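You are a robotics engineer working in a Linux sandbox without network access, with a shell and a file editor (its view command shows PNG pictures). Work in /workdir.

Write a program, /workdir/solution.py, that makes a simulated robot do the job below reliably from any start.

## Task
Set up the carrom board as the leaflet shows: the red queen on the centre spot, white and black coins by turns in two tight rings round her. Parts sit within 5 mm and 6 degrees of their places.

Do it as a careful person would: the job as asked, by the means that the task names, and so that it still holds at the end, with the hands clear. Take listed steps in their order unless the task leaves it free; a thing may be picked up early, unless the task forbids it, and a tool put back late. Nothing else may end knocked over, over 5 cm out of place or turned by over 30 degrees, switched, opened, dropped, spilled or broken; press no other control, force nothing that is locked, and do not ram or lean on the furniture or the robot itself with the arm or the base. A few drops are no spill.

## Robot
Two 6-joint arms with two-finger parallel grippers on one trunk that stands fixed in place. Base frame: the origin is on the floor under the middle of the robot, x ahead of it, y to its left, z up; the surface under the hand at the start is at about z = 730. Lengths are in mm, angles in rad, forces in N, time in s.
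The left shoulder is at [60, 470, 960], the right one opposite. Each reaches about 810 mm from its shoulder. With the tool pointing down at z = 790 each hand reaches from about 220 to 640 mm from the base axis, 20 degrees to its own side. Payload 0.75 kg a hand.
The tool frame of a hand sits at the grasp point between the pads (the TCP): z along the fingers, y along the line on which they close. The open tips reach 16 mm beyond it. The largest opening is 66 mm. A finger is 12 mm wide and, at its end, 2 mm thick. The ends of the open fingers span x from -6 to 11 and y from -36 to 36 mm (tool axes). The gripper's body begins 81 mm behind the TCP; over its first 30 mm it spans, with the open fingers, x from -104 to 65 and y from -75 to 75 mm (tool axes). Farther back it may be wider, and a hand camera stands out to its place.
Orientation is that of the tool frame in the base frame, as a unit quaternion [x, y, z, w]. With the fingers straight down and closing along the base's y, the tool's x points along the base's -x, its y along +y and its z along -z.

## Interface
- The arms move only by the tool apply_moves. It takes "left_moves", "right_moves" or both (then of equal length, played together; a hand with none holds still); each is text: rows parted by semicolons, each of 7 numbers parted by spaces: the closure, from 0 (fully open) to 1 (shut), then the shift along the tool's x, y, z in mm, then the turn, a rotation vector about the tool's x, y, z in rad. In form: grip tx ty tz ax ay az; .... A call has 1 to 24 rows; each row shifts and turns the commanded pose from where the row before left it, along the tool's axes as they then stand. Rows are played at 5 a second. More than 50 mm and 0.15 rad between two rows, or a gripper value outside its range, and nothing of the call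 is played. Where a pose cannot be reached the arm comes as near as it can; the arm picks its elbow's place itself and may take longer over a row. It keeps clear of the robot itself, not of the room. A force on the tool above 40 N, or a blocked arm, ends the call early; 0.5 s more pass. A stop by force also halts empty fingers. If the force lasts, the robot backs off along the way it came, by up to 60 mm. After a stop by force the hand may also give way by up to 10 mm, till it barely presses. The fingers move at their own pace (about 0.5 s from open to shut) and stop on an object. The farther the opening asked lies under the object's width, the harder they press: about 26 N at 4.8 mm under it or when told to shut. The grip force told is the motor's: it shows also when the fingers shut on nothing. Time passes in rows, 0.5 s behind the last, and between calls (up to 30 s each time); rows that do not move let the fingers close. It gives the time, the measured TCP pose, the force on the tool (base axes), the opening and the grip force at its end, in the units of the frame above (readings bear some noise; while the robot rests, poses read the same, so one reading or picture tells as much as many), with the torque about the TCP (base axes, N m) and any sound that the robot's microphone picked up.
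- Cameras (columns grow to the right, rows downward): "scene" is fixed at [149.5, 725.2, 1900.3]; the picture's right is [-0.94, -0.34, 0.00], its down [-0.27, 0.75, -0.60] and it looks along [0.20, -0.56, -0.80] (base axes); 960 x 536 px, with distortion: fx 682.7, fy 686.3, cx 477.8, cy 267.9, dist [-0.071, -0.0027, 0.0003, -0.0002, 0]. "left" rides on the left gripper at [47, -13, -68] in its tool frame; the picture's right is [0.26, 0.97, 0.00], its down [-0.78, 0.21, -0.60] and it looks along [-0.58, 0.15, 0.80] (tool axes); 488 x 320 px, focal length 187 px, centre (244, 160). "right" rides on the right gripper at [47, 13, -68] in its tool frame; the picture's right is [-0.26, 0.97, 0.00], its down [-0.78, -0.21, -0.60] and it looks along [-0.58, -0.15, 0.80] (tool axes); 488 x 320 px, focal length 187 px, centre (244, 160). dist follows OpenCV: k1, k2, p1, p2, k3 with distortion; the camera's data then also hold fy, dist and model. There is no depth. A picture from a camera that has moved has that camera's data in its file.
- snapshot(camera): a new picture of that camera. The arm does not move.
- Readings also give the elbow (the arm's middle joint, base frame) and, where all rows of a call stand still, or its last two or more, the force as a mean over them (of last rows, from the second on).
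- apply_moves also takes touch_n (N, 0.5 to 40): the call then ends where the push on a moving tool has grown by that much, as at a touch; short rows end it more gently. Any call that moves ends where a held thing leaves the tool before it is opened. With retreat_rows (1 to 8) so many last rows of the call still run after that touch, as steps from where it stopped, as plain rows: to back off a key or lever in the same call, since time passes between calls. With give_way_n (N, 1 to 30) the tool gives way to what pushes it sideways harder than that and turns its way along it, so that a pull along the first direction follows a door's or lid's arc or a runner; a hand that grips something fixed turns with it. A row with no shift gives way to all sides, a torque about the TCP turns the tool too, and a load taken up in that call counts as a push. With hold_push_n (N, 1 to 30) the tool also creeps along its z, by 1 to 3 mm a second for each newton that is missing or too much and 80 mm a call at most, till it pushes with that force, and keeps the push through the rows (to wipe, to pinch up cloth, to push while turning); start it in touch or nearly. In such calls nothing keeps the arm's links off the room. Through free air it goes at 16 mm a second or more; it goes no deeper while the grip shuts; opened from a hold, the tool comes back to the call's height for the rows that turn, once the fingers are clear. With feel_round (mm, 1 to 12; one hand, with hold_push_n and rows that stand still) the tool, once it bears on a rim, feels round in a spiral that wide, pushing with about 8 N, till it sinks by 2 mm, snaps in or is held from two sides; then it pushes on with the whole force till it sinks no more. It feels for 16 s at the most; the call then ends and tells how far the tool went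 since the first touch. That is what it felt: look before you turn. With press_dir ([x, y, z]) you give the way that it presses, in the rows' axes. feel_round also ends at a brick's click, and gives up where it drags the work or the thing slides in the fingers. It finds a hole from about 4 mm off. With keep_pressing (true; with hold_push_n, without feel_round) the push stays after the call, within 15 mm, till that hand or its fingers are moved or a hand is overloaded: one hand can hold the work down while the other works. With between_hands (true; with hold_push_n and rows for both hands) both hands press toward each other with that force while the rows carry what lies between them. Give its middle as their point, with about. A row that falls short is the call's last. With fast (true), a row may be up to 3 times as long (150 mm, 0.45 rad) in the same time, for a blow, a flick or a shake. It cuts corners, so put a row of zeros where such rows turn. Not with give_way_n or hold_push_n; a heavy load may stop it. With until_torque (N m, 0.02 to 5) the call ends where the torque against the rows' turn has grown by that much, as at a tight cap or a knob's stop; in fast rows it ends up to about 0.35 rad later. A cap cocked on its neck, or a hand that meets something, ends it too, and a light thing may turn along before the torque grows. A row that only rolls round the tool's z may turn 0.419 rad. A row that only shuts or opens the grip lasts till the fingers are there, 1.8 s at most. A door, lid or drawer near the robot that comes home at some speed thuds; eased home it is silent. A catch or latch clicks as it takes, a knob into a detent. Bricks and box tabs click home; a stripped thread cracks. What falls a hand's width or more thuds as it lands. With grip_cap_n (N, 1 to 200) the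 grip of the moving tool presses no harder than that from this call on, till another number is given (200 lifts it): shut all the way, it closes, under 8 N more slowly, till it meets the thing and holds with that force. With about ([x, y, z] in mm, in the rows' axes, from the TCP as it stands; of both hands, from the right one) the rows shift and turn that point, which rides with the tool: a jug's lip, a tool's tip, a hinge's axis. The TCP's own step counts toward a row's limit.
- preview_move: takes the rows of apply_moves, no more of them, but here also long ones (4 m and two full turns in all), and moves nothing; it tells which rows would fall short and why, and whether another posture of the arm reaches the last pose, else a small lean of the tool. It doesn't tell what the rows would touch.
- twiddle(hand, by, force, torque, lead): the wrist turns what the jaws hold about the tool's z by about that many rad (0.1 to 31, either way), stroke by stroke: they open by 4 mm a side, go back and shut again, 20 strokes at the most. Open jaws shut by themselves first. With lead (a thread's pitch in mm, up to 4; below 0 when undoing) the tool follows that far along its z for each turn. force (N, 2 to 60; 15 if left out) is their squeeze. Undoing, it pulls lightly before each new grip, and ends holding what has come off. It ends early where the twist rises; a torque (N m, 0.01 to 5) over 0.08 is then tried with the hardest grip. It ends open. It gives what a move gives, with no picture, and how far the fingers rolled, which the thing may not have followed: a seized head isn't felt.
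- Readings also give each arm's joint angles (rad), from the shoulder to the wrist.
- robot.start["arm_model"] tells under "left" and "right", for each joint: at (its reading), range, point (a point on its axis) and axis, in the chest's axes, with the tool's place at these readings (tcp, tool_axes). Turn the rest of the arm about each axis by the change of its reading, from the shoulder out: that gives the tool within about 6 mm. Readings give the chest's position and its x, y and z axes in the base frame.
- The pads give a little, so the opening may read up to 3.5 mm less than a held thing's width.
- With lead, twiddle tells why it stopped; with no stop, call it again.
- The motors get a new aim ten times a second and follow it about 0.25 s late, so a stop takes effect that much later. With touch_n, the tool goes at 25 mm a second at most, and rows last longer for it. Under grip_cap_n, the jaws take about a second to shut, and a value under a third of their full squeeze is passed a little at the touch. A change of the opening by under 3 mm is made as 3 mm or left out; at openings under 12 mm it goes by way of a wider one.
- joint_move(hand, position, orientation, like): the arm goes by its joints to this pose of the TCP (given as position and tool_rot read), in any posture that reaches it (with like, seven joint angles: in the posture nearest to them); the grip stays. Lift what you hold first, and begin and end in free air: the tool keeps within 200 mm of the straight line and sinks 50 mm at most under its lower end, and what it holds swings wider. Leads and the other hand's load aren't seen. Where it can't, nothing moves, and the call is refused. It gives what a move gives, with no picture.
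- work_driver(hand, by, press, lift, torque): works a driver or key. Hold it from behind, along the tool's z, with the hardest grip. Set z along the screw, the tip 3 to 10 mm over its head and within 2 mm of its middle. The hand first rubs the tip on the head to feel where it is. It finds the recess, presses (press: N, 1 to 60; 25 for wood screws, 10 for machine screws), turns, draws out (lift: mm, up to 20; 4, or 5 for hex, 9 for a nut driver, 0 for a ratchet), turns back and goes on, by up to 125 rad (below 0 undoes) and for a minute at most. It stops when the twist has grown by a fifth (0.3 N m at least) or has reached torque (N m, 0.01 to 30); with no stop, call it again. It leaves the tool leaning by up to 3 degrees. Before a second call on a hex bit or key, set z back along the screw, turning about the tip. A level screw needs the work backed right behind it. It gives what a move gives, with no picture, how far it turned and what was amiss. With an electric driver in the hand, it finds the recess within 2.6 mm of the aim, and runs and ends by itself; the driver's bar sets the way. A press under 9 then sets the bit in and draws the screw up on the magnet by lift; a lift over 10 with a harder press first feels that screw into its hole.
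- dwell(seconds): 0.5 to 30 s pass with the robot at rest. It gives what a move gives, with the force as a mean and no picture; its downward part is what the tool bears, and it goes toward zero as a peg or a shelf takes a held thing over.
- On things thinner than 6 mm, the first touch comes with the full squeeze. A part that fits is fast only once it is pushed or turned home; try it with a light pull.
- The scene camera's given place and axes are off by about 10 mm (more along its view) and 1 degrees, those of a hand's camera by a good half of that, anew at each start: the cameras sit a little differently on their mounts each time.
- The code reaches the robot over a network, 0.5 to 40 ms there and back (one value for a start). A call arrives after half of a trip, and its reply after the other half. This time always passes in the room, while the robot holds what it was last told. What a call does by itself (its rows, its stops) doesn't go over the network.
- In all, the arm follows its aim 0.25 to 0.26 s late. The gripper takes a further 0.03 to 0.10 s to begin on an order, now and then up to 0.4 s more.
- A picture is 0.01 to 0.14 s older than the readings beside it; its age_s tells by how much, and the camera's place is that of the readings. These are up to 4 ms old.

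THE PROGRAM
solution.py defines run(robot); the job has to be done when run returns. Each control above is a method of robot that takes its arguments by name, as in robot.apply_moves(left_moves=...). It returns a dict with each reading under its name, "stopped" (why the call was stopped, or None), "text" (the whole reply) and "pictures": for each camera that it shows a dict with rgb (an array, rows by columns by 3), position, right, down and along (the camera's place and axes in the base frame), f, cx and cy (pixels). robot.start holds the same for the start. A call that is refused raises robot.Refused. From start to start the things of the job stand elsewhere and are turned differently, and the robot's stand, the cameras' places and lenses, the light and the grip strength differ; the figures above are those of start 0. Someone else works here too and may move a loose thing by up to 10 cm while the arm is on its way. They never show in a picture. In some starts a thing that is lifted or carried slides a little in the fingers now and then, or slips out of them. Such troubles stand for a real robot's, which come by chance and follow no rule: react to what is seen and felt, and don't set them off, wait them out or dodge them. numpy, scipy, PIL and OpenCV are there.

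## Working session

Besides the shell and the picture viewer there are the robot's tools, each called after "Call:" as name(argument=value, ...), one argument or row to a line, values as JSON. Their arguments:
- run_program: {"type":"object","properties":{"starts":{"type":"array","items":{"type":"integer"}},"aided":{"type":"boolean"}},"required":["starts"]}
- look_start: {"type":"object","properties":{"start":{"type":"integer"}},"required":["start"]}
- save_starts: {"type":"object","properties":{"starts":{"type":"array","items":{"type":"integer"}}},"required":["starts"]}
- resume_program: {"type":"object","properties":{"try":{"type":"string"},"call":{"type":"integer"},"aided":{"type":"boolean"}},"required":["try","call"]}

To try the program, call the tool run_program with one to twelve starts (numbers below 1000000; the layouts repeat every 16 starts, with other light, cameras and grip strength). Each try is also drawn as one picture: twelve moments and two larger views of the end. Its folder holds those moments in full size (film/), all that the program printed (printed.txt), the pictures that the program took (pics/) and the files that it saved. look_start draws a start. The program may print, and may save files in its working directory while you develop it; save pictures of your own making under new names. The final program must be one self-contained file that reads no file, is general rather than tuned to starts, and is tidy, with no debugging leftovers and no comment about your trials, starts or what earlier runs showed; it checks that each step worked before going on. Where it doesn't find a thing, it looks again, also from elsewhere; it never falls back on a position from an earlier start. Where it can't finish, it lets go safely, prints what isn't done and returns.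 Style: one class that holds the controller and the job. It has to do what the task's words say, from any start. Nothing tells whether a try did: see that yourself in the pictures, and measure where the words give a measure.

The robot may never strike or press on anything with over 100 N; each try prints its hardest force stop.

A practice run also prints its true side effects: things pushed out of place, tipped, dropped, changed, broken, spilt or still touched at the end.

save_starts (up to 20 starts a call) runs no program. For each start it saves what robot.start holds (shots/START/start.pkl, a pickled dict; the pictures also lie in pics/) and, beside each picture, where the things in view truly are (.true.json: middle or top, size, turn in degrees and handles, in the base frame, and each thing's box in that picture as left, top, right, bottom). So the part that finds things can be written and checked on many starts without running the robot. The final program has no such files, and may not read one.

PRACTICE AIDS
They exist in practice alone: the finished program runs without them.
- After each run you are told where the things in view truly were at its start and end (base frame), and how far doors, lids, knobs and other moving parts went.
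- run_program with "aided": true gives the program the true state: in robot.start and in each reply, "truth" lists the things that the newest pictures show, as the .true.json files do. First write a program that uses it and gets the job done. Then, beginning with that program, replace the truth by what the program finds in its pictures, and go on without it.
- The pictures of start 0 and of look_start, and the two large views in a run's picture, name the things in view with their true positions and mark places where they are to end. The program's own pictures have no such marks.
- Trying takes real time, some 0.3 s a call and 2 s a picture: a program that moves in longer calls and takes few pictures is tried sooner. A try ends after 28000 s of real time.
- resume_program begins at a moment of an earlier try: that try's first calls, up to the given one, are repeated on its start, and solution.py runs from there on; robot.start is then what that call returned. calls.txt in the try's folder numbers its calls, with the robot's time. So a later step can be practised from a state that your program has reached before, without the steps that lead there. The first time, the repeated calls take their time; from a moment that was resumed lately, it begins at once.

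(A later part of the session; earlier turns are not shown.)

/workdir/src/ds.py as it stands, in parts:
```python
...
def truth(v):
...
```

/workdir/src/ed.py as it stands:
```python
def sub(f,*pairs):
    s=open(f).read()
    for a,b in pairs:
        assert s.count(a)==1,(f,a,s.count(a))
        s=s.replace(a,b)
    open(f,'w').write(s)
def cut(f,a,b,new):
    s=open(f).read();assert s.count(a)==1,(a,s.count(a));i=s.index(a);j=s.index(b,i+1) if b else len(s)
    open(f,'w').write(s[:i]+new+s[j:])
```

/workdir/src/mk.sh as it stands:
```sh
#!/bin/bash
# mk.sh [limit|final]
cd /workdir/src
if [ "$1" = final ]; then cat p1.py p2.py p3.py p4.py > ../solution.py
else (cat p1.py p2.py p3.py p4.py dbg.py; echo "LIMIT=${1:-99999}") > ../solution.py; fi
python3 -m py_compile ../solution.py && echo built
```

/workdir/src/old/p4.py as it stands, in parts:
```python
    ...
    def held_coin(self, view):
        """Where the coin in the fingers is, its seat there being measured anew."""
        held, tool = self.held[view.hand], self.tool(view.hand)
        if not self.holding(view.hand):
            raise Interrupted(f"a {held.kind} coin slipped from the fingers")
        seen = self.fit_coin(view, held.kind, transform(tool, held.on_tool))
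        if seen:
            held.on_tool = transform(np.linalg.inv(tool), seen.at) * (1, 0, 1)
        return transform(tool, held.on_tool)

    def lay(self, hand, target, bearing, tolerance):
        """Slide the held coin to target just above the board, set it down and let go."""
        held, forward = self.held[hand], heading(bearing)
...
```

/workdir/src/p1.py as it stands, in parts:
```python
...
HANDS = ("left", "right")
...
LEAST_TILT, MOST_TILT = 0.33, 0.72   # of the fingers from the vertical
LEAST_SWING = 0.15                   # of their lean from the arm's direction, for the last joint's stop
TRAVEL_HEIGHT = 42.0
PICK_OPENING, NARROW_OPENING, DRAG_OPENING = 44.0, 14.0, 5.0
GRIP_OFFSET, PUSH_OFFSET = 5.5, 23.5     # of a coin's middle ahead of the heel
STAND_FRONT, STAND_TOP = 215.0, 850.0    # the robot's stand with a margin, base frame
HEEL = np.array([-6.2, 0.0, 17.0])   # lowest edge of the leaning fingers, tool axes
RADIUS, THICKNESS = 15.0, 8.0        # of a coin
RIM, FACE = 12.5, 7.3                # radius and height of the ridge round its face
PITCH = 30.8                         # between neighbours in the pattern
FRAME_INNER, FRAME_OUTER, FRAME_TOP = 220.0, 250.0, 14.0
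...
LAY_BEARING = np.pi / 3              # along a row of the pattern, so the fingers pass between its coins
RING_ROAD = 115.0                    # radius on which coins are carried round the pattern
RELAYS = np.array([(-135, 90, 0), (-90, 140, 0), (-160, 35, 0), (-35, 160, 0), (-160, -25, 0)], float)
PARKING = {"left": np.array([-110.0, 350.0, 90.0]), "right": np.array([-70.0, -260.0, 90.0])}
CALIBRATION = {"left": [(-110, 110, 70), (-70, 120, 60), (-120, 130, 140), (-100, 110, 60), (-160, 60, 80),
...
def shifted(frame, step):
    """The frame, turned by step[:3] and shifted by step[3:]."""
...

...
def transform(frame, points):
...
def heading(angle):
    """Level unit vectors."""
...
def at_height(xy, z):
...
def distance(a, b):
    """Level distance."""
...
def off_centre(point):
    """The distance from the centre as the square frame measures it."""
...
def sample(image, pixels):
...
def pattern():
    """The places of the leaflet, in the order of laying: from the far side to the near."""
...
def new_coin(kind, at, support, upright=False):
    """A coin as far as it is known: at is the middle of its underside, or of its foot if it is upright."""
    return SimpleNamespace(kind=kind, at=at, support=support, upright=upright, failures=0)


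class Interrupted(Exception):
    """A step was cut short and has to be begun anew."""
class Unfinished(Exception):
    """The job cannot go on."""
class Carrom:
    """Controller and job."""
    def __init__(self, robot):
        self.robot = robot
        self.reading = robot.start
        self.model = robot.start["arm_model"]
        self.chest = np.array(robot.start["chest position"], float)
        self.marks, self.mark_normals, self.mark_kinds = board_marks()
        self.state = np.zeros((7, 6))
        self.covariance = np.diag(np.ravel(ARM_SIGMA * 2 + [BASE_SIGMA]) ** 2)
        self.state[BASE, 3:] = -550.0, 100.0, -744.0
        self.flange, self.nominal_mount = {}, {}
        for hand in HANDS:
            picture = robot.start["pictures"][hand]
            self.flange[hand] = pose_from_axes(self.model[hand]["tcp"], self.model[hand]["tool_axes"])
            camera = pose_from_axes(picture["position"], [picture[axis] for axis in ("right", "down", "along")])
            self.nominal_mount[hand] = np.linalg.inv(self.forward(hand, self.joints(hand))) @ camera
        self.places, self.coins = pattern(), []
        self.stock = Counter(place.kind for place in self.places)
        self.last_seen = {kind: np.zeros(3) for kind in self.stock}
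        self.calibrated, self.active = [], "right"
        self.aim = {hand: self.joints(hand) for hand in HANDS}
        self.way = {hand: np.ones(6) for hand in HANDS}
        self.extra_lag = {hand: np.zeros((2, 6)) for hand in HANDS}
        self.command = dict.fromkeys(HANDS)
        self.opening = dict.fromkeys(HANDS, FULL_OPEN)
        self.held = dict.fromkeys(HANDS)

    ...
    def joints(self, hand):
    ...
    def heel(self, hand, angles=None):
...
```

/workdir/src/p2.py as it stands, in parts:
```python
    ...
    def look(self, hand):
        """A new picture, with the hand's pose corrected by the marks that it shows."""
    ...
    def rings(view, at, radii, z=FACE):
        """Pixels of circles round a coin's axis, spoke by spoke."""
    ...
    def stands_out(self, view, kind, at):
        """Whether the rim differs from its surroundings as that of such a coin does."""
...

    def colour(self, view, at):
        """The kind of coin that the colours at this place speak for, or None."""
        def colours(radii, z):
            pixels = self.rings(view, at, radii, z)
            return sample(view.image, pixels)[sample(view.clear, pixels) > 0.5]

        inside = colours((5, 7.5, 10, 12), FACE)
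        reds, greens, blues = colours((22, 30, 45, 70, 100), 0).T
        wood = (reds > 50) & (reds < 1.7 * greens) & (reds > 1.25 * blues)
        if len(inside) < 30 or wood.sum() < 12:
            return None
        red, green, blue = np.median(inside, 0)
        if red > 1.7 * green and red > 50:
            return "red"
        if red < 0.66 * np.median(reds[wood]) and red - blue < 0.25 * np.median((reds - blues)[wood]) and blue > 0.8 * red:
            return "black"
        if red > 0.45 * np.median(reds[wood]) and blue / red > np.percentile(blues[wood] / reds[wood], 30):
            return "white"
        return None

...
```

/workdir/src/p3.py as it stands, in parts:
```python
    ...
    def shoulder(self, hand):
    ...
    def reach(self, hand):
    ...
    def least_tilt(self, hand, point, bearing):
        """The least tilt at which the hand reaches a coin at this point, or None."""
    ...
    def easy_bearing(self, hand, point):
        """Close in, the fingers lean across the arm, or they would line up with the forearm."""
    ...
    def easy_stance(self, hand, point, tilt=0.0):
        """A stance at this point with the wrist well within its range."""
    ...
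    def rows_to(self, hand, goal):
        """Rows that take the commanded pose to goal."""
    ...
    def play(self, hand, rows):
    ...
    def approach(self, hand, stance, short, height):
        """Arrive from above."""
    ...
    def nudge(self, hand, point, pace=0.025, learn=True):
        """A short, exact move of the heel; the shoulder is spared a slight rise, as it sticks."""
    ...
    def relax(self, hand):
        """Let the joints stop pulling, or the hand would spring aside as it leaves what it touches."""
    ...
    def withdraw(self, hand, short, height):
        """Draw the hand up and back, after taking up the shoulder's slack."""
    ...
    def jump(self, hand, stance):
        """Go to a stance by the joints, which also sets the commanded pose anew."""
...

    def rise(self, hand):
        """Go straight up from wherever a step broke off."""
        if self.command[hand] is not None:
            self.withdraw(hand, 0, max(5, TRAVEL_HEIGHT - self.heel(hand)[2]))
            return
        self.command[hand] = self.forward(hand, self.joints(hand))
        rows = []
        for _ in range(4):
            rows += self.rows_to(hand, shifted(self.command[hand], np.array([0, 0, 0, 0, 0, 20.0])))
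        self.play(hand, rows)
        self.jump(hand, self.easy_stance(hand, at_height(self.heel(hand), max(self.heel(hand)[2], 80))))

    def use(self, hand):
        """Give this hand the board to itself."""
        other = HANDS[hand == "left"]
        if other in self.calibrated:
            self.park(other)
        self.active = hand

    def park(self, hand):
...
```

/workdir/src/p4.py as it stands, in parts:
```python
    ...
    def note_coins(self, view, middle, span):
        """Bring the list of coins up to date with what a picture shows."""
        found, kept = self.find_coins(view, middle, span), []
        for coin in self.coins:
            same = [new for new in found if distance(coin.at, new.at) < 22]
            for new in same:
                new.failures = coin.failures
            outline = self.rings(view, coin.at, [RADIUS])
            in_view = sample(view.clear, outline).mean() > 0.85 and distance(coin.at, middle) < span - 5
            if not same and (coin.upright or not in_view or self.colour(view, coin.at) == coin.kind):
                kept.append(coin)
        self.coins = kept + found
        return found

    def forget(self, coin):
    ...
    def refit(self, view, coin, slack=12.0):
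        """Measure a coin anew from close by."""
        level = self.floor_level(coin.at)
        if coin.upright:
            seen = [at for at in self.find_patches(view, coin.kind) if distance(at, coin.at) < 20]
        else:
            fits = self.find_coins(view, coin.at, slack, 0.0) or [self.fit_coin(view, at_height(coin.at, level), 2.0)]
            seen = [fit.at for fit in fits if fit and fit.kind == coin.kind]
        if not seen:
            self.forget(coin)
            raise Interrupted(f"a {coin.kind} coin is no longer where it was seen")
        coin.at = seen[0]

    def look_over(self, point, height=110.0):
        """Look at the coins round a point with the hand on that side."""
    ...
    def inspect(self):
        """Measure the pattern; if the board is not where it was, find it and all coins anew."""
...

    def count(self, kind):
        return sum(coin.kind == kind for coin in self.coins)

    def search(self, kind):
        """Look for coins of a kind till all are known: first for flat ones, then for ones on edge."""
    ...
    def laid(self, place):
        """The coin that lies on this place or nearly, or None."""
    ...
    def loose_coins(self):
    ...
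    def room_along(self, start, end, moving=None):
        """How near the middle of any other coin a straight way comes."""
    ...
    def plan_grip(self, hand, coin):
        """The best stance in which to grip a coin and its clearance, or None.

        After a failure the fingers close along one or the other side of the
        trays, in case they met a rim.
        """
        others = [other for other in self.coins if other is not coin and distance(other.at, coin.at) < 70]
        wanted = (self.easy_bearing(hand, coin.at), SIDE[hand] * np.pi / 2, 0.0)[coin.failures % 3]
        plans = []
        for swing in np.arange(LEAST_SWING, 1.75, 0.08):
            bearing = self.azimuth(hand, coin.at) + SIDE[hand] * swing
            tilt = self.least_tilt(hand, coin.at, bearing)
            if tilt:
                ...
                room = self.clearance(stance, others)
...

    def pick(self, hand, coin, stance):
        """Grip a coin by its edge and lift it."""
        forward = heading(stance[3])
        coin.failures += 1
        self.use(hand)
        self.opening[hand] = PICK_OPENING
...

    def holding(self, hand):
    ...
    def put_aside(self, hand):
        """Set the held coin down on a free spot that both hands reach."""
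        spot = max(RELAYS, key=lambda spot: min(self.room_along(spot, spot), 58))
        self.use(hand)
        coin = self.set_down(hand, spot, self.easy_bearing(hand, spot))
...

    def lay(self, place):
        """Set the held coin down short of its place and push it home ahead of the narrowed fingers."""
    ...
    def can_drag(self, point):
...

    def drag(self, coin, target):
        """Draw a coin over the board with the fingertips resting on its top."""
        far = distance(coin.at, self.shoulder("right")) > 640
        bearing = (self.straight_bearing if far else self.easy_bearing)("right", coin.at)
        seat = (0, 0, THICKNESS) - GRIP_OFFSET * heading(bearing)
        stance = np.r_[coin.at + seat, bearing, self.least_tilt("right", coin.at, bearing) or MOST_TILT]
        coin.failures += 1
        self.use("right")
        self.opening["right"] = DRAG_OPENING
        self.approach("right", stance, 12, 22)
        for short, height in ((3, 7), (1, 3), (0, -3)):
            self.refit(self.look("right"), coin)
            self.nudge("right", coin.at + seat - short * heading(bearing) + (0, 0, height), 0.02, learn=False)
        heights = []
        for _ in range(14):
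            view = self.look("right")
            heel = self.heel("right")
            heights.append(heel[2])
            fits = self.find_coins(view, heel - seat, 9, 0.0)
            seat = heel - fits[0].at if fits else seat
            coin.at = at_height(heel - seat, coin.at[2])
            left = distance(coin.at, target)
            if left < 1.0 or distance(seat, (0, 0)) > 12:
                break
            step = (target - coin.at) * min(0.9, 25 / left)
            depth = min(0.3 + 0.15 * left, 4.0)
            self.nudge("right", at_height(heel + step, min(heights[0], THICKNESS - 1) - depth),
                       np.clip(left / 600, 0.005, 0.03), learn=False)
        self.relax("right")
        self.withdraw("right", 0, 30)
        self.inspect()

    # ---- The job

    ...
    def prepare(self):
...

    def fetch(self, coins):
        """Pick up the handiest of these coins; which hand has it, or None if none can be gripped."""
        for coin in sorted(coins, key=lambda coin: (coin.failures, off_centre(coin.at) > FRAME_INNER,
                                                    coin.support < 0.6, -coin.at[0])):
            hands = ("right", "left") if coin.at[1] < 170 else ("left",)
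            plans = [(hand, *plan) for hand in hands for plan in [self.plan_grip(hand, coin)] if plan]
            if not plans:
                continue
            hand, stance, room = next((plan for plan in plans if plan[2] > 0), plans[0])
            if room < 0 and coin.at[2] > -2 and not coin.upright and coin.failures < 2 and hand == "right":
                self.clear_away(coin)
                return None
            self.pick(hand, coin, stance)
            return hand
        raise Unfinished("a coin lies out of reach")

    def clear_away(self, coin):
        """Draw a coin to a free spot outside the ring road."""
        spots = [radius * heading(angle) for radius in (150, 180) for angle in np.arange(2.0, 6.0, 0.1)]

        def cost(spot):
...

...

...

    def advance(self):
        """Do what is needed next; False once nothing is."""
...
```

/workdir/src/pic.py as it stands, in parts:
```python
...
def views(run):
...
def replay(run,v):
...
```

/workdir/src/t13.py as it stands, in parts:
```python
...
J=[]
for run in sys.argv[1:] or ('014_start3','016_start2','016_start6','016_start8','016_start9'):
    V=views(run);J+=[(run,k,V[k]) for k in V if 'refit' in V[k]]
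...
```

```bash
cd /workdir/src; cat > e2.py <<'EOF'
from ed import *
sub('p2.py',('''    def colour(self, view, at):''','''    def shows(self, view, coin):
        """Whether a coin seems to lie where it should; the queen's groove tells her from the centre spot."""
        pixels = self.rings(view, coin.at, (RIM, RIM - 2.4))
        grooves = sample(view.relief, pixels)[(sample(view.clear, pixels) > 0.5).all(1)] @ (1, -1)
        return (self.colour(view, coin.at) == coin.kind and self.stands_out(view, coin.kind, coin.at)
                and (coin.kind != "red" or (grooves > 0.05).sum() > len(grooves) / 2))

    def colour(self, view, at):'''))
sub('p4.py',('''self.colour(view, coin.at) == coin.kind):
                kept''','''self.shows(view, coin)):
                kept'''),
('''        if not seen:
            self.forget(coin)
            raise Interrupted(f"a {coin.kind} coin is no longer where it was seen")
        coin.at = seen[0]
''','''        if seen:
            coin.at = seen[0]
        elif not self.shows(view, coin):
            self.forget(coin)
            raise Interrupted(f"a {coin.kind} coin is no longer where it was seen")
'''))
cut('p4.py','    def drag(self, coin, target):','    # ---- The job','''    def drag(self, coin, target):
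        """Draw a coin over the board with the fingertips resting on its top, where they hide it."""
        far = distance(coin.at, self.shoulder("right")) > 640
        bearing = (self.straight_bearing if far else self.easy_bearing)("right", coin.at)
        forward = heading(bearing)
        seat = (0, 0, THICKNESS) - GRIP_OFFSET * forward
        stance = np.r_[coin.at + seat, bearing, self.least_tilt("right", coin.at, bearing) or MOST_TILT]
        coin.failures += 1
        self.use("right")
        self.opening["right"] = DRAG_OPENING
        self.approach("right", stance, 14, 22)
        self.refit(self.look("right"), coin)
        for short, height in ((3, 8), (0.5, 4), (0, -3)):
            self.nudge("right", coin.at + seat - short * forward + (0, 0, height), 0.02, learn=False)
            self.look("right")
        seat = self.heel("right") - coin.at
        for _ in range(14):
            left = distance(coin.at, target)
            if left < 0.8:
                break
            step = (target - coin.at) * min(0.9, 25 / left)
            height = min(seat[2], THICKNESS - 1) - min(0.3 + 0.15 * left, 4.0)
            self.nudge("right", at_height(self.heel("right") + step, coin.at[2] + height),
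                       np.clip(left / 600, 0.005, 0.03), learn=False)
            self.look("right")
            coin.at = at_height(self.heel("right") - seat, coin.at[2])
        self.relax("right")
        self.withdraw("right", 0, 30)
        if distance(coin.at, (0, 0)) > 90:
            self.look_over(coin.at, 90.0)
        self.inspect()

''')
EOF
python3 e2.py
cat > t14.py <<'EOF'
exec(open('ds.py').read())
import multiprocessing as mp,collections
def one(a):
    run,k,v=a;T=truth(v)
    if not T or not v['on']: return []
    c,view=replay(run,v);out=[];rng=np.random.default_rng(k)
    mid=at_height(transform(v['tool'],HEEL),0)
    def vis(at): return sample(view.clear,c.rings(view,at,[RADIUS])).mean()
    for kind,w,t in T:
        if abs(w[2])<1 and distance(w,mid)<130 and vis(w)>0.3 and not v['held']:
            for e in(0,1.5,3): out.append((kind,'pos',e,vis(w)>0.85,bool(c.shows(view,new_coin(kind,w+e*heading(rng.uniform(0,7)),1)))))
    K=np.array([a for _,a,_ in T]+[a for _,a in v['coins']])
    for w in [np.zeros(3)]+[mid+rng.uniform(0,100)*heading(rng.uniform(0,7)) for _ in range(4)]:
        if distance(K,w).min()>28 and vis(w)>0.3 and off_centre(w)<200 and distance(w,mid)<130:
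            for kind in('white','red','black'): out.append((kind,'neg',0 if w.any() else -1,vis(w)>0.85,bool(c.shows(view,new_coin(kind,w,1)))))
    return out
J=[]
for run in sys.argv[1:] or ('016_start2','016_start6','016_start8','016_start9','017_start19'):
    V=views(run);J+=[(run,k,V[k]) for k in V if k>50][::2]
with mp.Pool(2) as p: R=sum(p.map(one,J,8),[])
G=collections.defaultdict(list)
for r in R: G[r[:4]].append(r[4])
for k in sorted(G): print(*k,len(G[k]),'%.2f'%np.mean(G[k]))
EOF
time python3 t14.py
```

```text
black neg -1 False 60 0.02
black neg -1 True 76 0.00
black neg 0 False 466 0.01
black neg 0 True 582 0.00
black pos 0 False 261 0.96
black pos 0 True 396 1.00
black pos 1.5 False 261 0.94
black pos 1.5 True 396 1.00
black pos 3 False 261 0.90
black pos 3 True 396 0.97
red neg -1 False 60 0.02
red neg -1 True 76 0.00
red neg 0 False 466 0.00
red neg 0 True 582 0.00
red pos 0 False 82 0.70
red pos 0 True 87 0.97
red pos 1.5 False 82 0.30
red pos 1.5 True 87 0.56
red pos 3 False 82 0.01
red pos 3 True 87 0.02
white neg -1 False 60 0.00
white neg -1 True 76 0.00
white neg 0 False 466 0.00
white neg 0 True 582 0.00
white pos 0 False 506 0.79
white pos 0 True 616 0.99
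white pos 1.5 False 506 0.69
white pos 1.5 True 616 0.88
white pos 3 False 506 0.34
white pos 3 True 616 0.40
real	0m6.619s
user	0m10.887s
sys	0m1.697s
```

```bash
cd /workdir/src; cat > e3.py <<'EOF'
from ed import *
sub('p1.py',('''RELAYS = np.array([(-135, 90, 0), (-90, 140, 0), (-160, 35, 0), (-35, 160, 0), (-160, -25, 0)], float)
''','''SIDING_ANGLES = np.radians([146, 123, 168, 102, 189, 210, 231, 252, 273, 294, 315])
'''),
('''upright=upright, failures=0)''','''upright=upright)'''),
('''self.places, self.coins = pattern(), []''','''self.places, self.coins, self.tried = pattern(), [], []'''),
('''RING_ROAD = 115.0                    # radius on which coins are carried round the pattern
''','''RING_ROAD = 115.0                    # radius on which coins are carried round the pattern
SIDING = 163.0                       # radius on which they are put aside or handed over
'''),
('''PITCH = 30.8 ''','''TOLERANCE = 5.0
PITCH = 30.8 '''))
sub('p4.py',('''            same = [new for new in found if distance(coin.at, new.at) < 22]
            for new in same:
                new.failures = coin.failures
''','''            same = any(distance(coin.at, new.at) < 22 for new in found)
'''),
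('''    def count(self, kind):
        return sum(coin.kind == kind for coin in self.coins)
''','''    def failures(self, coin):
        """How often a coin has been tried in vain where it lies."""
        return sum(distance(coin.at, at) < 10 for at in self.tried)

    def count(self, kind):
        return sum(coin.kind == kind and self.failures(coin) < 3 for coin in self.coins)
'''),
('[coin.failures % 3]','[self.failures(coin) % 3]'),
('''        forward = heading(stance[3])
        coin.failures += 1
''','''        forward = heading(stance[3])
'''),
('''        coin.failures += 1
        self.use("right")''','''        self.use("right")'''),
('''        """Set the held coin down on a free spot that both hands reach."""
        spot = max(RELAYS, key=lambda spot: min(self.room_along(spot, spot), 58))
''','''        """Set the held coin down on a free spot, if possible on one that both hands reach."""
        spots = [spot for spot in SIDING * heading(SIDING_ANGLES)
                 if self.least_tilt(hand, spot, self.easy_bearing(hand, spot))]
        spot = max(spots, key=lambda spot: min(self.room_along(spot, spot), 54))
'''),
('''        self.forget(coin)
        self.held[hand] = Simple''','''        self.forget(coin)
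        self.tried = [at for at in self.tried if distance(at, coin.at) > RADIUS]
        self.held[hand] = Simple'''))
cut('p4.py','    def fetch(self, coins):','    def clear_away','''    def fetch(self, coins):
        """Pick up the handiest of these coins; if all are hemmed in, draw one into the open."""
        options = []
        for coin in coins:
            for rank, hand in enumerate(("right", "left") if coin.at[1] < 170 else ("left",)):
                plan = self.failures(coin) < 9 and self.plan_grip(hand, coin)
                if plan:
                    options.append(((self.failures(coin), -min(plan[1], 1.0), off_centre(coin.at) > FRAME_INNER,
                                     rank, coin.support < 0.6, -coin.at[0]), hand, coin, *plan))
        if not options:
            raise Unfinished(f"a {coins[0].kind} coin cannot be picked up")
        _, hand, coin, stance, room = min(options, key=lambda option: option[0])
        self.tried.append(coin.at)
        on_board = off_centre(coin.at) < FRAME_INNER and not coin.upright
        if room < 0.5 and on_board and self.can_drag(coin.at) and self.failures(coin) % 3:
            self.clear_away(coin)
        else:
            self.pick(hand, coin, stance)

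''')
cut('p4.py','    def advance(self):',None,'''    def error(self, place):
        return distance(self.laid(place).at, place.at) if self.laid(place) else np.inf

    def fill(self, place):
        """Take the next step towards filling a place."""
        spares = [coin for coin in self.loose_coins() if coin.kind == place.kind]
        obstacles = self.obstacles(place)
        strays = [coin for coin in spares if distance(coin.at, place.at) < 110 and not coin.upright
                  and self.can_drag(coin.at) and self.room_along(coin.at, place.at, coin) > 26]
        if len(obstacles) > 1 and strays and place.repairs < 3 and self.can_drag(place.at):
            self.repair(place, strays[0])
        elif obstacles or spares:
            self.fetch(obstacles or spares)
        else:
            self.stock[place.kind] = self.count(place.kind) + 1
            self.search(place.kind)
            if not any(coin.kind == place.kind for coin in self.loose_coins()):
                raise Unfinished(f"a {place.kind} coin was not found")

    def repair(self, place, coin):
        place.repairs += 1
        self.drag(coin, place.at)

    def advance(self):
        """Do what is needed next; False once nothing is."""
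        empty = next((place for place in self.places if not self.laid(place)), None)
        off = [place for place in self.places if self.laid(place) and place.repairs < 6
               and self.error(place) > 2.8 + 0.25 * place.repairs and self.can_drag(self.laid(place).at)]
        missing = [kind for kind in ("black", "white", "red") if self.count(kind) < self.stock[kind]]
        held = self.held["right"]
        if len(self.calibrated) < len(HANDS):
            self.prepare()
        elif held and empty and held.kind == empty.kind and not held.upright and not self.obstacles(empty):
            self.lay(empty)
        elif held or self.held["left"]:
            self.put_aside("right" if held else "left")
        elif missing:
            self.search(missing[0])
        elif off:
            worst = max(off, key=self.error)
            self.repair(worst, self.laid(worst))
        elif empty:
            self.fill(empty)
        else:
            return False
        return True

    def get_clear(self, hand):
        """Rise from where a step broke off, and note whether the held coin is lost."""
        if self.held[hand] and not self.holding(hand):
            self.last_seen[self.held[hand].kind], self.held[hand] = at_height(self.heel(hand), 0), None
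        if not self.held[hand] and self.opening[hand] == 0:
            self.opening[hand] = PICK_OPENING
        self.rise(hand)

    def recover(self):
        """After a step broke off: get clear, and see what became of the coins."""
        spot = at_height(self.heel(self.active), 0)
        self.get_clear(self.active)
        if len(self.calibrated) == len(HANDS):
            self.look_over(spot)
            self.inspect()

    def work(self):
        shaken = False
        for _ in range(MOST_STEPS):
            try:
                if shaken:
                    self.recover()
                shaken = False
                if not self.advance():
                    return
            except Interrupted as reason:
                print(f"Beginning anew: {reason}.")
                shaken = True
        raise Unfinished("too many steps went wrong")

    def leave(self, hand):
        """Set down what the hand still holds and take it off the board."""
        for _ in range(3):
            try:
                self.get_clear(hand)
                if self.held[hand]:
                    self.put_aside(hand)
                self.park(hand)
                return
            except Interrupted as reason:
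                print(f"While leaving: {reason}.")

    def set_up(self):
        try:
            self.work()
        except Unfinished as reason:
            print(f"Giving up: {reason}.")
        for hand in sorted(self.calibrated, key=lambda hand: hand != self.active):
            self.leave(hand)
        wrong = [place for place in self.places if self.error(place) > TOLERANCE]
        for place in wrong:
            print(f"Not done: the {place.kind} coin at {place.at[:2].round()} mm from the centre spot.")
        if not wrong:
            print(f"The board is set up; no coin is more than {max(map(self.error, self.places)):.1f} mm off.")


def run(robot):
    Carrom(robot).set_up()
''')
sub('p1.py',('TRAVEL_HEIGHT = 42.0\n','TRAVEL_HEIGHT = 42.0\nMOST_STEPS = 250\n'))
cut('p3.py','    def rise(self, hand):','    def use(self','''    def rise(self, hand):
        """Go straight up; if the commanded pose was lost, go on to where it can be set anew."""
        height = self.heel(hand)[2]
        if self.command[hand] is not None:
            self.withdraw(hand, 0, max(5, TRAVEL_HEIGHT - height))
            return
        if height < 70:
            self.command[hand] = self.forward(hand, self.joints(hand))
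            self.play(hand, [row for _ in range(4) for row in self.rows_to(
                hand, shifted(self.command[hand], np.array([0, 0, 0, 0, 0, (100 - height) / 4])))])
        self.jump(hand, self.easy_stance(hand, PARKING[hand]))

''')
EOF
python3 e3.py; grep -n "failures" p*.py; ./mk.sh 1200
```

```text
p4.py:52:    def failures(self, coin):
p4.py:57:        return sum(coin.kind == kind and self.failures(coin) < 3 for coin in self.coins)
p4.py:112:        wanted = (self.easy_bearing(hand, coin.at), SIDE[hand] * np.pi / 2, 0.0)[self.failures(coin) % 3]
p4.py:332:                plan = self.failures(coin) < 9 and self.plan_grip(hand, coin)
p4.py:334:                    options.append(((self.failures(coin), -min(plan[1], 1.0), off_centre(coin.at) > FRAME_INNER,
p4.py:341:        if room < 0.5 and on_board and self.can_drag(coin.at) and self.failures(coin) % 3:
built
```

Call:
run_program(
  starts=[6,8,0,1,3,4],
  aided=true,
)

```text
start 6: the program ran to its end; ended at 914 s after 726 calls; force stops 0; side effects: none; picture: runs/018_start6/film.png
truly, at the start (base frame, mm): carrom board middle [590.0, -82.0, 744.0], turned -90.0 degrees; red queen middle [609.0, 306.0, 740.0], turned 0.0 degrees; white carrom coin middle [408.0, 244.0, 740.0], turned 0.0 degrees; white carrom coin middle [458.0, 248.0, 740.0], turned 0.0 degrees; white carrom coin middle [511.0, 246.0, 740.0], turned 0.0 degrees; white carrom coin middle [558.0, 249.0, 740.0], turned 0.0 degrees; white carrom coin middle [612.0, 246.0, 740.0], turned 0.0 degrees; white carrom coin middle [409.0, 305.0, 740.0], turned 0.0 degrees; white carrom coin middle [461.0, 305.0, 740.0], turned 0.0 degrees; white carrom coin middle [509.0, 304.0, 740.0], turned 0.0 degrees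; white carrom coin middle [561.0, 307.0, 740.0], turned 0.0 degrees; black carrom coin middle [399.0, -514.0, 740.0], turned 8.0 degrees; black carrom coin middle [453.0, -504.0, 740.0], turned 8.0 degrees; black carrom coin middle [502.0, -496.0, 740.0], turned 8.0 degrees; black carrom coin middle [549.0, -487.0, 740.0], turned 8.0 degrees; black carrom coin middle [598.0, -482.0, 740.0], turned 8.0 degrees
truly, at the end (base frame, mm): carrom board middle [594.0, -78.0, 744.0], turned -90.0 degrees; red queen middle [594.0, -79.0, 748.0], turned -39.0 degrees; white carrom coin middle [531.0, -77.0, 748.0], turned -7.0 degrees; white carrom coin middle [578.0, -104.0, 748.0], turned -7.0 degrees; white carrom coin middle [564.0, -25.0, 748.0], turned -31.0 degrees; white carrom coin middle [656.0, -78.0, 748.0], turned -38.0 degrees; white carrom coin middle [625.0, -25.0, 748.0], turned -46.0 degrees; white carrom coin middle [564.0, -131.0, 748.0], turned -5.0 degrees; white carrom coin middle [580.0, -52.0, 748.0], turned -15.0 degrees; white carrom coin middle [626.0, -78.0, 748.0], turned -32.0 degrees; white carrom coin middle [625.0, -131.0, 748.0], turned -38.0 degrees; black carrom coin middle [594.0, -132.0, 748.0], turned 21.0 degrees; black carrom coin middle [547.0, -105.0, 748.0], turned 22.0 degrees; black carrom coin middle [610.0, -104.0, 748.0], turned 32.0 degrees; black carrom coin middle [563.0, -79.0, 748.0], turned 36.0 degrees; black carrom coin middle [640.0, -51.0, 748.0], turned 30.0 degrees
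The board is set up; no coin is more than 2.2 mm off.
calls 726 real 569 err w0.7 b0.7 b1.0 b1.6 w0.8 w1.5 w1.4 w2.2 r0.9 b2.2 b1.6 b0.9 b1.6 w0.6 w2.0 w1.0 b0.2 b0.3 w0.9 | search49 search52 drag128

start 8: the program ran to its end; ended at 868 s after 678 calls; force stops 0; side effects: none; picture: runs/018_start8/film.png
truly, at the start (base frame, mm): carrom board middle [588.0, -147.0, 744.0], turned -90.0 degrees; red queen middle [594.0, 254.0, 740.0], turned -6.0 degrees; white carrom coin middle [388.0, 211.0, 740.0], turned -6.0 degrees; white carrom coin middle [438.0, 210.0, 740.0], turned -6.0 degrees; white carrom coin middle [491.0, 203.0, 740.0], turned -6.0 degrees; white carrom coin middle [538.0, 201.0, 740.0], turned -6.0 degrees; white carrom coin middle [591.0, 193.0, 740.0], turned -6.0 degrees; white carrom coin middle [395.0, 272.0, 740.0], turned -6.0 degrees; white carrom coin middle [446.0, 266.0, 740.0], turned -6.0 degrees; white carrom coin middle [494.0, 261.0, 740.0], turned -6.0 degrees; white carrom coin middle [545.0, 258.0, 740.0], turned -6.0 degrees; black carrom coin middle [374.0, -541.0, 740.0], turned 2.0 degrees; black carrom coin middle [428.0, -537.0, 740.0], turned 2.0 degrees; black carrom coin middle [478.0, -535.0, 740.0], turned 2.0 degrees; black carrom coin middle [526.0, -530.0, 740.0], turned 2.0 degrees; black carrom coin middle [575.0, -531.0, 740.0], turned 2.0 degrees
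truly, at the end (base frame, mm): carrom board middle [589.0, -146.0, 744.0], turned -90.0 degrees; red queen middle [590.0, -144.0, 748.0], turned -43.0 degrees; white carrom coin middle [560.0, -199.0, 748.0], turned -14.0 degrees; white carrom coin middle [573.0, -172.0, 748.0], turned -9.0 degrees; white carrom coin middle [620.0, -145.0, 748.0], turned -25.0 degrees; white carrom coin middle [651.0, -145.0, 748.0], turned -39.0 degrees; white carrom coin middle [620.0, -92.0, 748.0], turned -44.0 degrees; white carrom coin middle [528.0, -146.0, 748.0], turned -14.0 degrees; white carrom coin middle [574.0, -119.0, 748.0], turned -14.0 degrees; white carrom coin middle [558.0, -92.0, 748.0], turned -29.0 degrees; white carrom coin middle [621.0, -200.0, 748.0], turned -39.0 degrees; black carrom coin middle [543.0, -173.0, 748.0], turned 18.0 degrees; black carrom coin middle [606.0, -173.0, 748.0], turned 25.0 degrees; black carrom coin middle [636.0, -171.0, 748.0], turned 31.0 degrees; black carrom coin middle [590.0, -91.0, 748.0], turned 35.0 degrees; black carrom coin middle [636.0, -118.0, 748.0], turned 37.0 degrees
The board is set up; no coin is more than 1.9 mm off.
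calls 678 real 509 err w0.6 b0.8 b1.0 b0.9 w0.6 w1.2 w0.5 w0.7 r1.9 b1.1 b0.3 b1.4 b1.9 w1.2 w0.9 w1.8 b0.4 b1.1 w1.4 | search49 search54

start 0: the program ran to its end; ended at 872 s after 683 calls; force stops 0; side effects: none; picture: runs/018_start0/film.png
truly, at the start (base frame, mm): carrom board middle [539.0, -110.0, 744.0], turned -90.0 degrees; red queen middle [526.0, 281.0, 740.0], turned -3.0 degrees; white carrom coin middle [322.0, 228.0, 740.0], turned -3.0 degrees; white carrom coin middle [372.0, 230.0, 740.0], turned -3.0 degrees; white carrom coin middle [425.0, 226.0, 740.0], turned -3.0 degrees; white carrom coin middle [472.0, 226.0, 740.0], turned -3.0 degrees; white carrom coin middle [526.0, 220.0, 740.0], turned -3.0 degrees; white carrom coin middle [326.0, 289.0, 740.0], turned -3.0 degrees; white carrom coin middle [378.0, 287.0, 740.0], turned -3.0 degrees; white carrom coin middle [426.0, 283.0, 740.0], turned -3.0 degrees; white carrom coin middle [477.0, 283.0, 740.0], turned -3.0 degrees; black carrom coin middle [331.0, -532.0, 740.0], turned 6.0 degrees; black carrom coin middle [384.0, -524.0, 740.0], turned 6.0 degrees; black carrom coin middle [434.0, -518.0, 740.0], turned 6.0 degrees; black carrom coin middle [482.0, -511.0, 740.0], turned 6.0 degrees; black carrom coin middle [531.0, -507.0, 740.0], turned 6.0 degrees
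truly, at the end (base frame, mm): carrom board middle [540.0, -109.0, 744.0], turned -90.0 degrees; red queen middle [540.0, -108.0, 748.0], turned -40.0 degrees; white carrom coin middle [571.0, -162.0, 748.0], turned -7.0 degrees; white carrom coin middle [479.0, -110.0, 748.0], turned -15.0 degrees; white carrom coin middle [524.0, -83.0, 748.0], turned -23.0 degrees; white carrom coin middle [509.0, -56.0, 748.0], turned -44.0 degrees; white carrom coin middle [571.0, -55.0, 748.0], turned -42.0 degrees; white carrom coin middle [510.0, -163.0, 748.0], turned -9.0 degrees; white carrom coin middle [525.0, -136.0, 748.0], turned -21.0 degrees; white carrom coin middle [571.0, -109.0, 748.0], turned -39.0 degrees; white carrom coin middle [601.0, -109.0, 748.0], turned -40.0 degrees; black carrom coin middle [495.0, -135.0, 748.0], turned 4.0 degrees; black carrom coin middle [510.0, -109.0, 748.0], turned 23.0 degrees; black carrom coin middle [588.0, -135.0, 748.0], turned 23.0 degrees; black carrom coin middle [540.0, -55.0, 748.0], turned 25.0 degrees; black carrom coin middle [586.0, -82.0, 748.0], turned 32.0 degrees
The board is set up; no coin is more than 1.4 mm off.
calls 683 real 523 err w1.1 b0.6 b0.5 b0.8 w0.4 w0.3 w0.2 w1.0 r1.4 b1.4 b0.3 b0.5 b0.9 w0.7 w0.6 w0.4 b1.3 b1.2 w0.8 | search49 search52

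start 1: the program ran to its end; ended at 889 s after 702 calls; force stops 0; side effects: none; picture: runs/018_start1/film.png
truly, at the start (base frame, mm): carrom board middle [538.0, -97.0, 744.0], turned -90.0 degrees; red queen middle [538.0, 304.0, 740.0], turned -8.0 degrees; white carrom coin middle [330.0, 268.0, 740.0], turned -8.0 degrees; white carrom coin middle [381.0, 265.0, 740.0], turned -8.0 degrees; white carrom coin middle [433.0, 257.0, 740.0], turned -8.0 degrees; white carrom coin middle [480.0, 253.0, 740.0], turned -8.0 degrees; white carrom coin middle [533.0, 243.0, 740.0], turned -8.0 degrees; white carrom coin middle [339.0, 328.0, 740.0], turned -8.0 degrees; white carrom coin middle [391.0, 322.0, 740.0], turned -8.0 degrees; white carrom coin middle [438.0, 314.0, 740.0], turned -8.0 degrees; white carrom coin middle [490.0, 310.0, 740.0], turned -8.0 degrees; black carrom coin middle [326.0, -494.0, 740.0], turned -5.0 degrees; black carrom coin middle [380.0, -496.0, 740.0], turned -5.0 degrees; black carrom coin middle [430.0, -499.0, 740.0], turned -5.0 degrees; black carrom coin middle [478.0, -501.0, 740.0], turned -5.0 degrees; black carrom coin middle [528.0, -507.0, 740.0], turned -5.0 degrees
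truly, at the end (base frame, mm): carrom board middle [538.0, -96.0, 744.0], turned -90.0 degrees; red queen middle [538.0, -95.0, 748.0], turned -43.0 degrees; white carrom coin middle [508.0, -150.0, 748.0], turned -9.0 degrees; white carrom coin middle [477.0, -96.0, 748.0], turned -24.0 degrees; white carrom coin middle [523.0, -70.0, 748.0], turned -24.0 degrees; white carrom coin middle [508.0, -42.0, 748.0], turned -40.0 degrees; white carrom coin middle [569.0, -43.0, 748.0], turned -40.0 degrees; white carrom coin middle [569.0, -150.0, 748.0], turned -22.0 degrees; white carrom coin middle [523.0, -123.0, 748.0], turned -23.0 degrees; white carrom coin middle [571.0, -96.0, 748.0], turned -39.0 degrees; white carrom coin middle [601.0, -95.0, 748.0], turned -45.0 degrees; black carrom coin middle [493.0, -123.0, 748.0], turned -6.0 degrees; black carrom coin middle [508.0, -97.0, 748.0], turned 5.0 degrees; black carrom coin middle [584.0, -123.0, 748.0], turned 8.0 degrees; black carrom coin middle [538.0, -150.0, 748.0], turned 13.0 degrees; black carrom coin middle [585.0, -70.0, 748.0], turned 21.0 degrees
Beginning anew: a red coin is no longer where it was seen.
The board is set up; no coin is more than 1.9 mm off.
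calls 702 real 533 err w0.2 b0.5 b1.1 b1.0 w1.6 w1.9 w1.5 w0.7 r1.7 b1.3 b1.1 b0.7 b1.1 w0.5 w1.1 w0.5 b0.9 b0.5 w0.3 | search49 search54 recover127

start 3: the program ran to its end; ended at 885 s after 695 calls; force stops 0; side effects: none; picture: runs/018_start3/film.png
truly, at the start (base frame, mm): carrom board middle [538.0, -97.0, 744.0], turned -90.0 degrees; red queen middle [550.0, 295.0, 740.0], turned -3.0 degrees; white carrom coin middle [345.0, 243.0, 740.0], turned -3.0 degrees; white carrom coin middle [396.0, 244.0, 740.0], turned -3.0 degrees; white carrom coin middle [448.0, 240.0, 740.0], turned -3.0 degrees; white carrom coin middle [496.0, 240.0, 740.0], turned -3.0 degrees; white carrom coin middle [549.0, 234.0, 740.0], turned -3.0 degrees; white carrom coin middle [350.0, 304.0, 740.0], turned -3.0 degrees; white carrom coin middle [401.0, 301.0, 740.0], turned -3.0 degrees; white carrom coin middle [450.0, 298.0, 740.0], turned -3.0 degrees; white carrom coin middle [501.0, 298.0, 740.0], turned -3.0 degrees; black carrom coin middle [327.0, -482.0, 740.0], turned -1.0 degrees; black carrom coin middle [381.0, -481.0, 740.0], turned -1.0 degrees; black carrom coin middle [431.0, -481.0, 740.0], turned -1.0 degrees; black carrom coin middle [331.0, -424.0, 740.0], turned -1.0 degrees; black carrom coin middle [379.0, -420.0, 740.0], turned -1.0 degrees
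truly, at the end (base frame, mm): carrom board middle [539.0, -96.0, 744.0], turned -90.0 degrees; red queen middle [539.0, -97.0, 748.0], turned -42.0 degrees; white carrom coin middle [508.0, -150.0, 748.0], turned -7.0 degrees; white carrom coin middle [524.0, -123.0, 748.0], turned -10.0 degrees; white carrom coin middle [570.0, -98.0, 748.0], turned -30.0 degrees; white carrom coin middle [600.0, -95.0, 748.0], turned -43.0 degrees; white carrom coin middle [569.0, -150.0, 748.0], turned -40.0 degrees; white carrom coin middle [477.0, -97.0, 748.0], turned -8.0 degrees; white carrom coin middle [523.0, -70.0, 748.0], turned -23.0 degrees; white carrom coin middle [509.0, -43.0, 748.0], turned -35.0 degrees; white carrom coin middle [570.0, -43.0, 748.0], turned -39.0 degrees; black carrom coin middle [494.0, -122.0, 748.0], turned 3.0 degrees; black carrom coin middle [493.0, -70.0, 748.0], turned 8.0 degrees; black carrom coin middle [555.0, -70.0, 748.0], turned 12.0 degrees; black carrom coin middle [540.0, -43.0, 748.0], turned 21.0 degrees; black carrom coin middle [586.0, -69.0, 748.0], turned 21.0 degrees
The board is set up; no coin is more than 2.2 mm off.
calls 695 real 535 err w0.3 b0.8 b1.3 b0.8 w1.3 w1.2 w1.2 w0.5 r0.3 b2.2 b0.5 b1.0 b0.6 w0.5 w0.9 w0.6 b1.5 b1.1 w0.3 | search49 search56 search58

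start 4: the program ran to its end; ended at 1077 s after 878 calls; force stops 0; side effects: none; picture: runs/018_start4/film.png
truly, at the start (base frame, mm): carrom board middle [538.0, -97.0, 744.0], turned -90.0 degrees; red queen middle [530.0, 299.0, 740.0], turned -5.0 degrees; white carrom coin middle [324.0, 254.0, 740.0], turned -5.0 degrees; white carrom coin middle [374.0, 254.0, 740.0], turned -5.0 degrees; white carrom coin middle [427.0, 248.0, 740.0], turned -5.0 degrees; white carrom coin middle [474.0, 246.0, 740.0], turned -5.0 degrees; white carrom coin middle [527.0, 238.0, 740.0], turned -5.0 degrees; white carrom coin middle [330.0, 315.0, 740.0], turned -5.0 degrees; white carrom coin middle [382.0, 311.0, 740.0], turned -5.0 degrees; white carrom coin middle [430.0, 305.0, 740.0], turned -5.0 degrees; white carrom coin middle [481.0, 303.0, 740.0], turned -5.0 degrees; black carrom coin middle [341.0, -538.0, 740.0], turned 9.0 degrees; black carrom coin middle [395.0, -528.0, 740.0], turned 9.0 degrees; black carrom coin middle [444.0, -520.0, 740.0], turned 9.0 degrees; black carrom coin middle [491.0, -510.0, 740.0], turned 9.0 degrees; black carrom coin middle [540.0, -504.0, 740.0], turned 9.0 degrees
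truly, at the end (base frame, mm): carrom board middle [540.0, -95.0, 744.0], turned -90.0 degrees; red queen middle [541.0, -95.0, 748.0], turned -41.0 degrees; white carrom coin middle [571.0, -148.0, 748.0], turned -4.0 degrees; white carrom coin middle [601.0, -94.0, 748.0], turned -38.0 degrees; white carrom coin middle [526.0, -69.0, 748.0], turned -22.0 degrees; white carrom coin middle [510.0, -148.0, 748.0], turned -58.0 degrees; white carrom coin middle [571.0, -42.0, 748.0], turned -39.0 degrees; white carrom coin middle [479.0, -95.0, 748.0], turned -6.0 degrees; white carrom coin middle [526.0, -121.0, 748.0], turned -23.0 degrees; white carrom coin middle [571.0, -95.0, 748.0], turned -40.0 degrees; white carrom coin middle [510.0, -43.0, 748.0], turned -45.0 degrees; black carrom coin middle [556.0, -121.0, 748.0], turned 22.0 degrees; black carrom coin middle [494.0, -68.0, 748.0], turned 25.0 degrees; black carrom coin middle [556.0, -68.0, 748.0], turned 31.0 degrees; black carrom coin middle [588.0, -67.0, 748.0], turned 35.0 degrees; black carrom coin middle [540.0, -148.0, 748.0], turned -20.0 degrees
Beginning anew: the fingers missed a black coin.
Beginning anew: the left arm: stopped in row 9 (left hand): the held thing left the tool; the commanded pose is now the measured one.
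Beginning anew: a red coin is no longer where it was seen.
Beginning anew: a black coin is no longer where it was seen.
The board is set up; no coin is more than 2.3 mm off.
calls 878 real 635 err w0.3 b1.8 b0.4 b0.8 w1.7 w0.8 w0.6 w0.7 r0.7 b0.8 b0.7 b1.1 b0.6 w1.3 w0.7 w1.1 b2.3 b0.6 w0.6 | search49 search52 search58 recover113 recover212 search219 search266 recover455 recover766 drag771 search813 drag861
```

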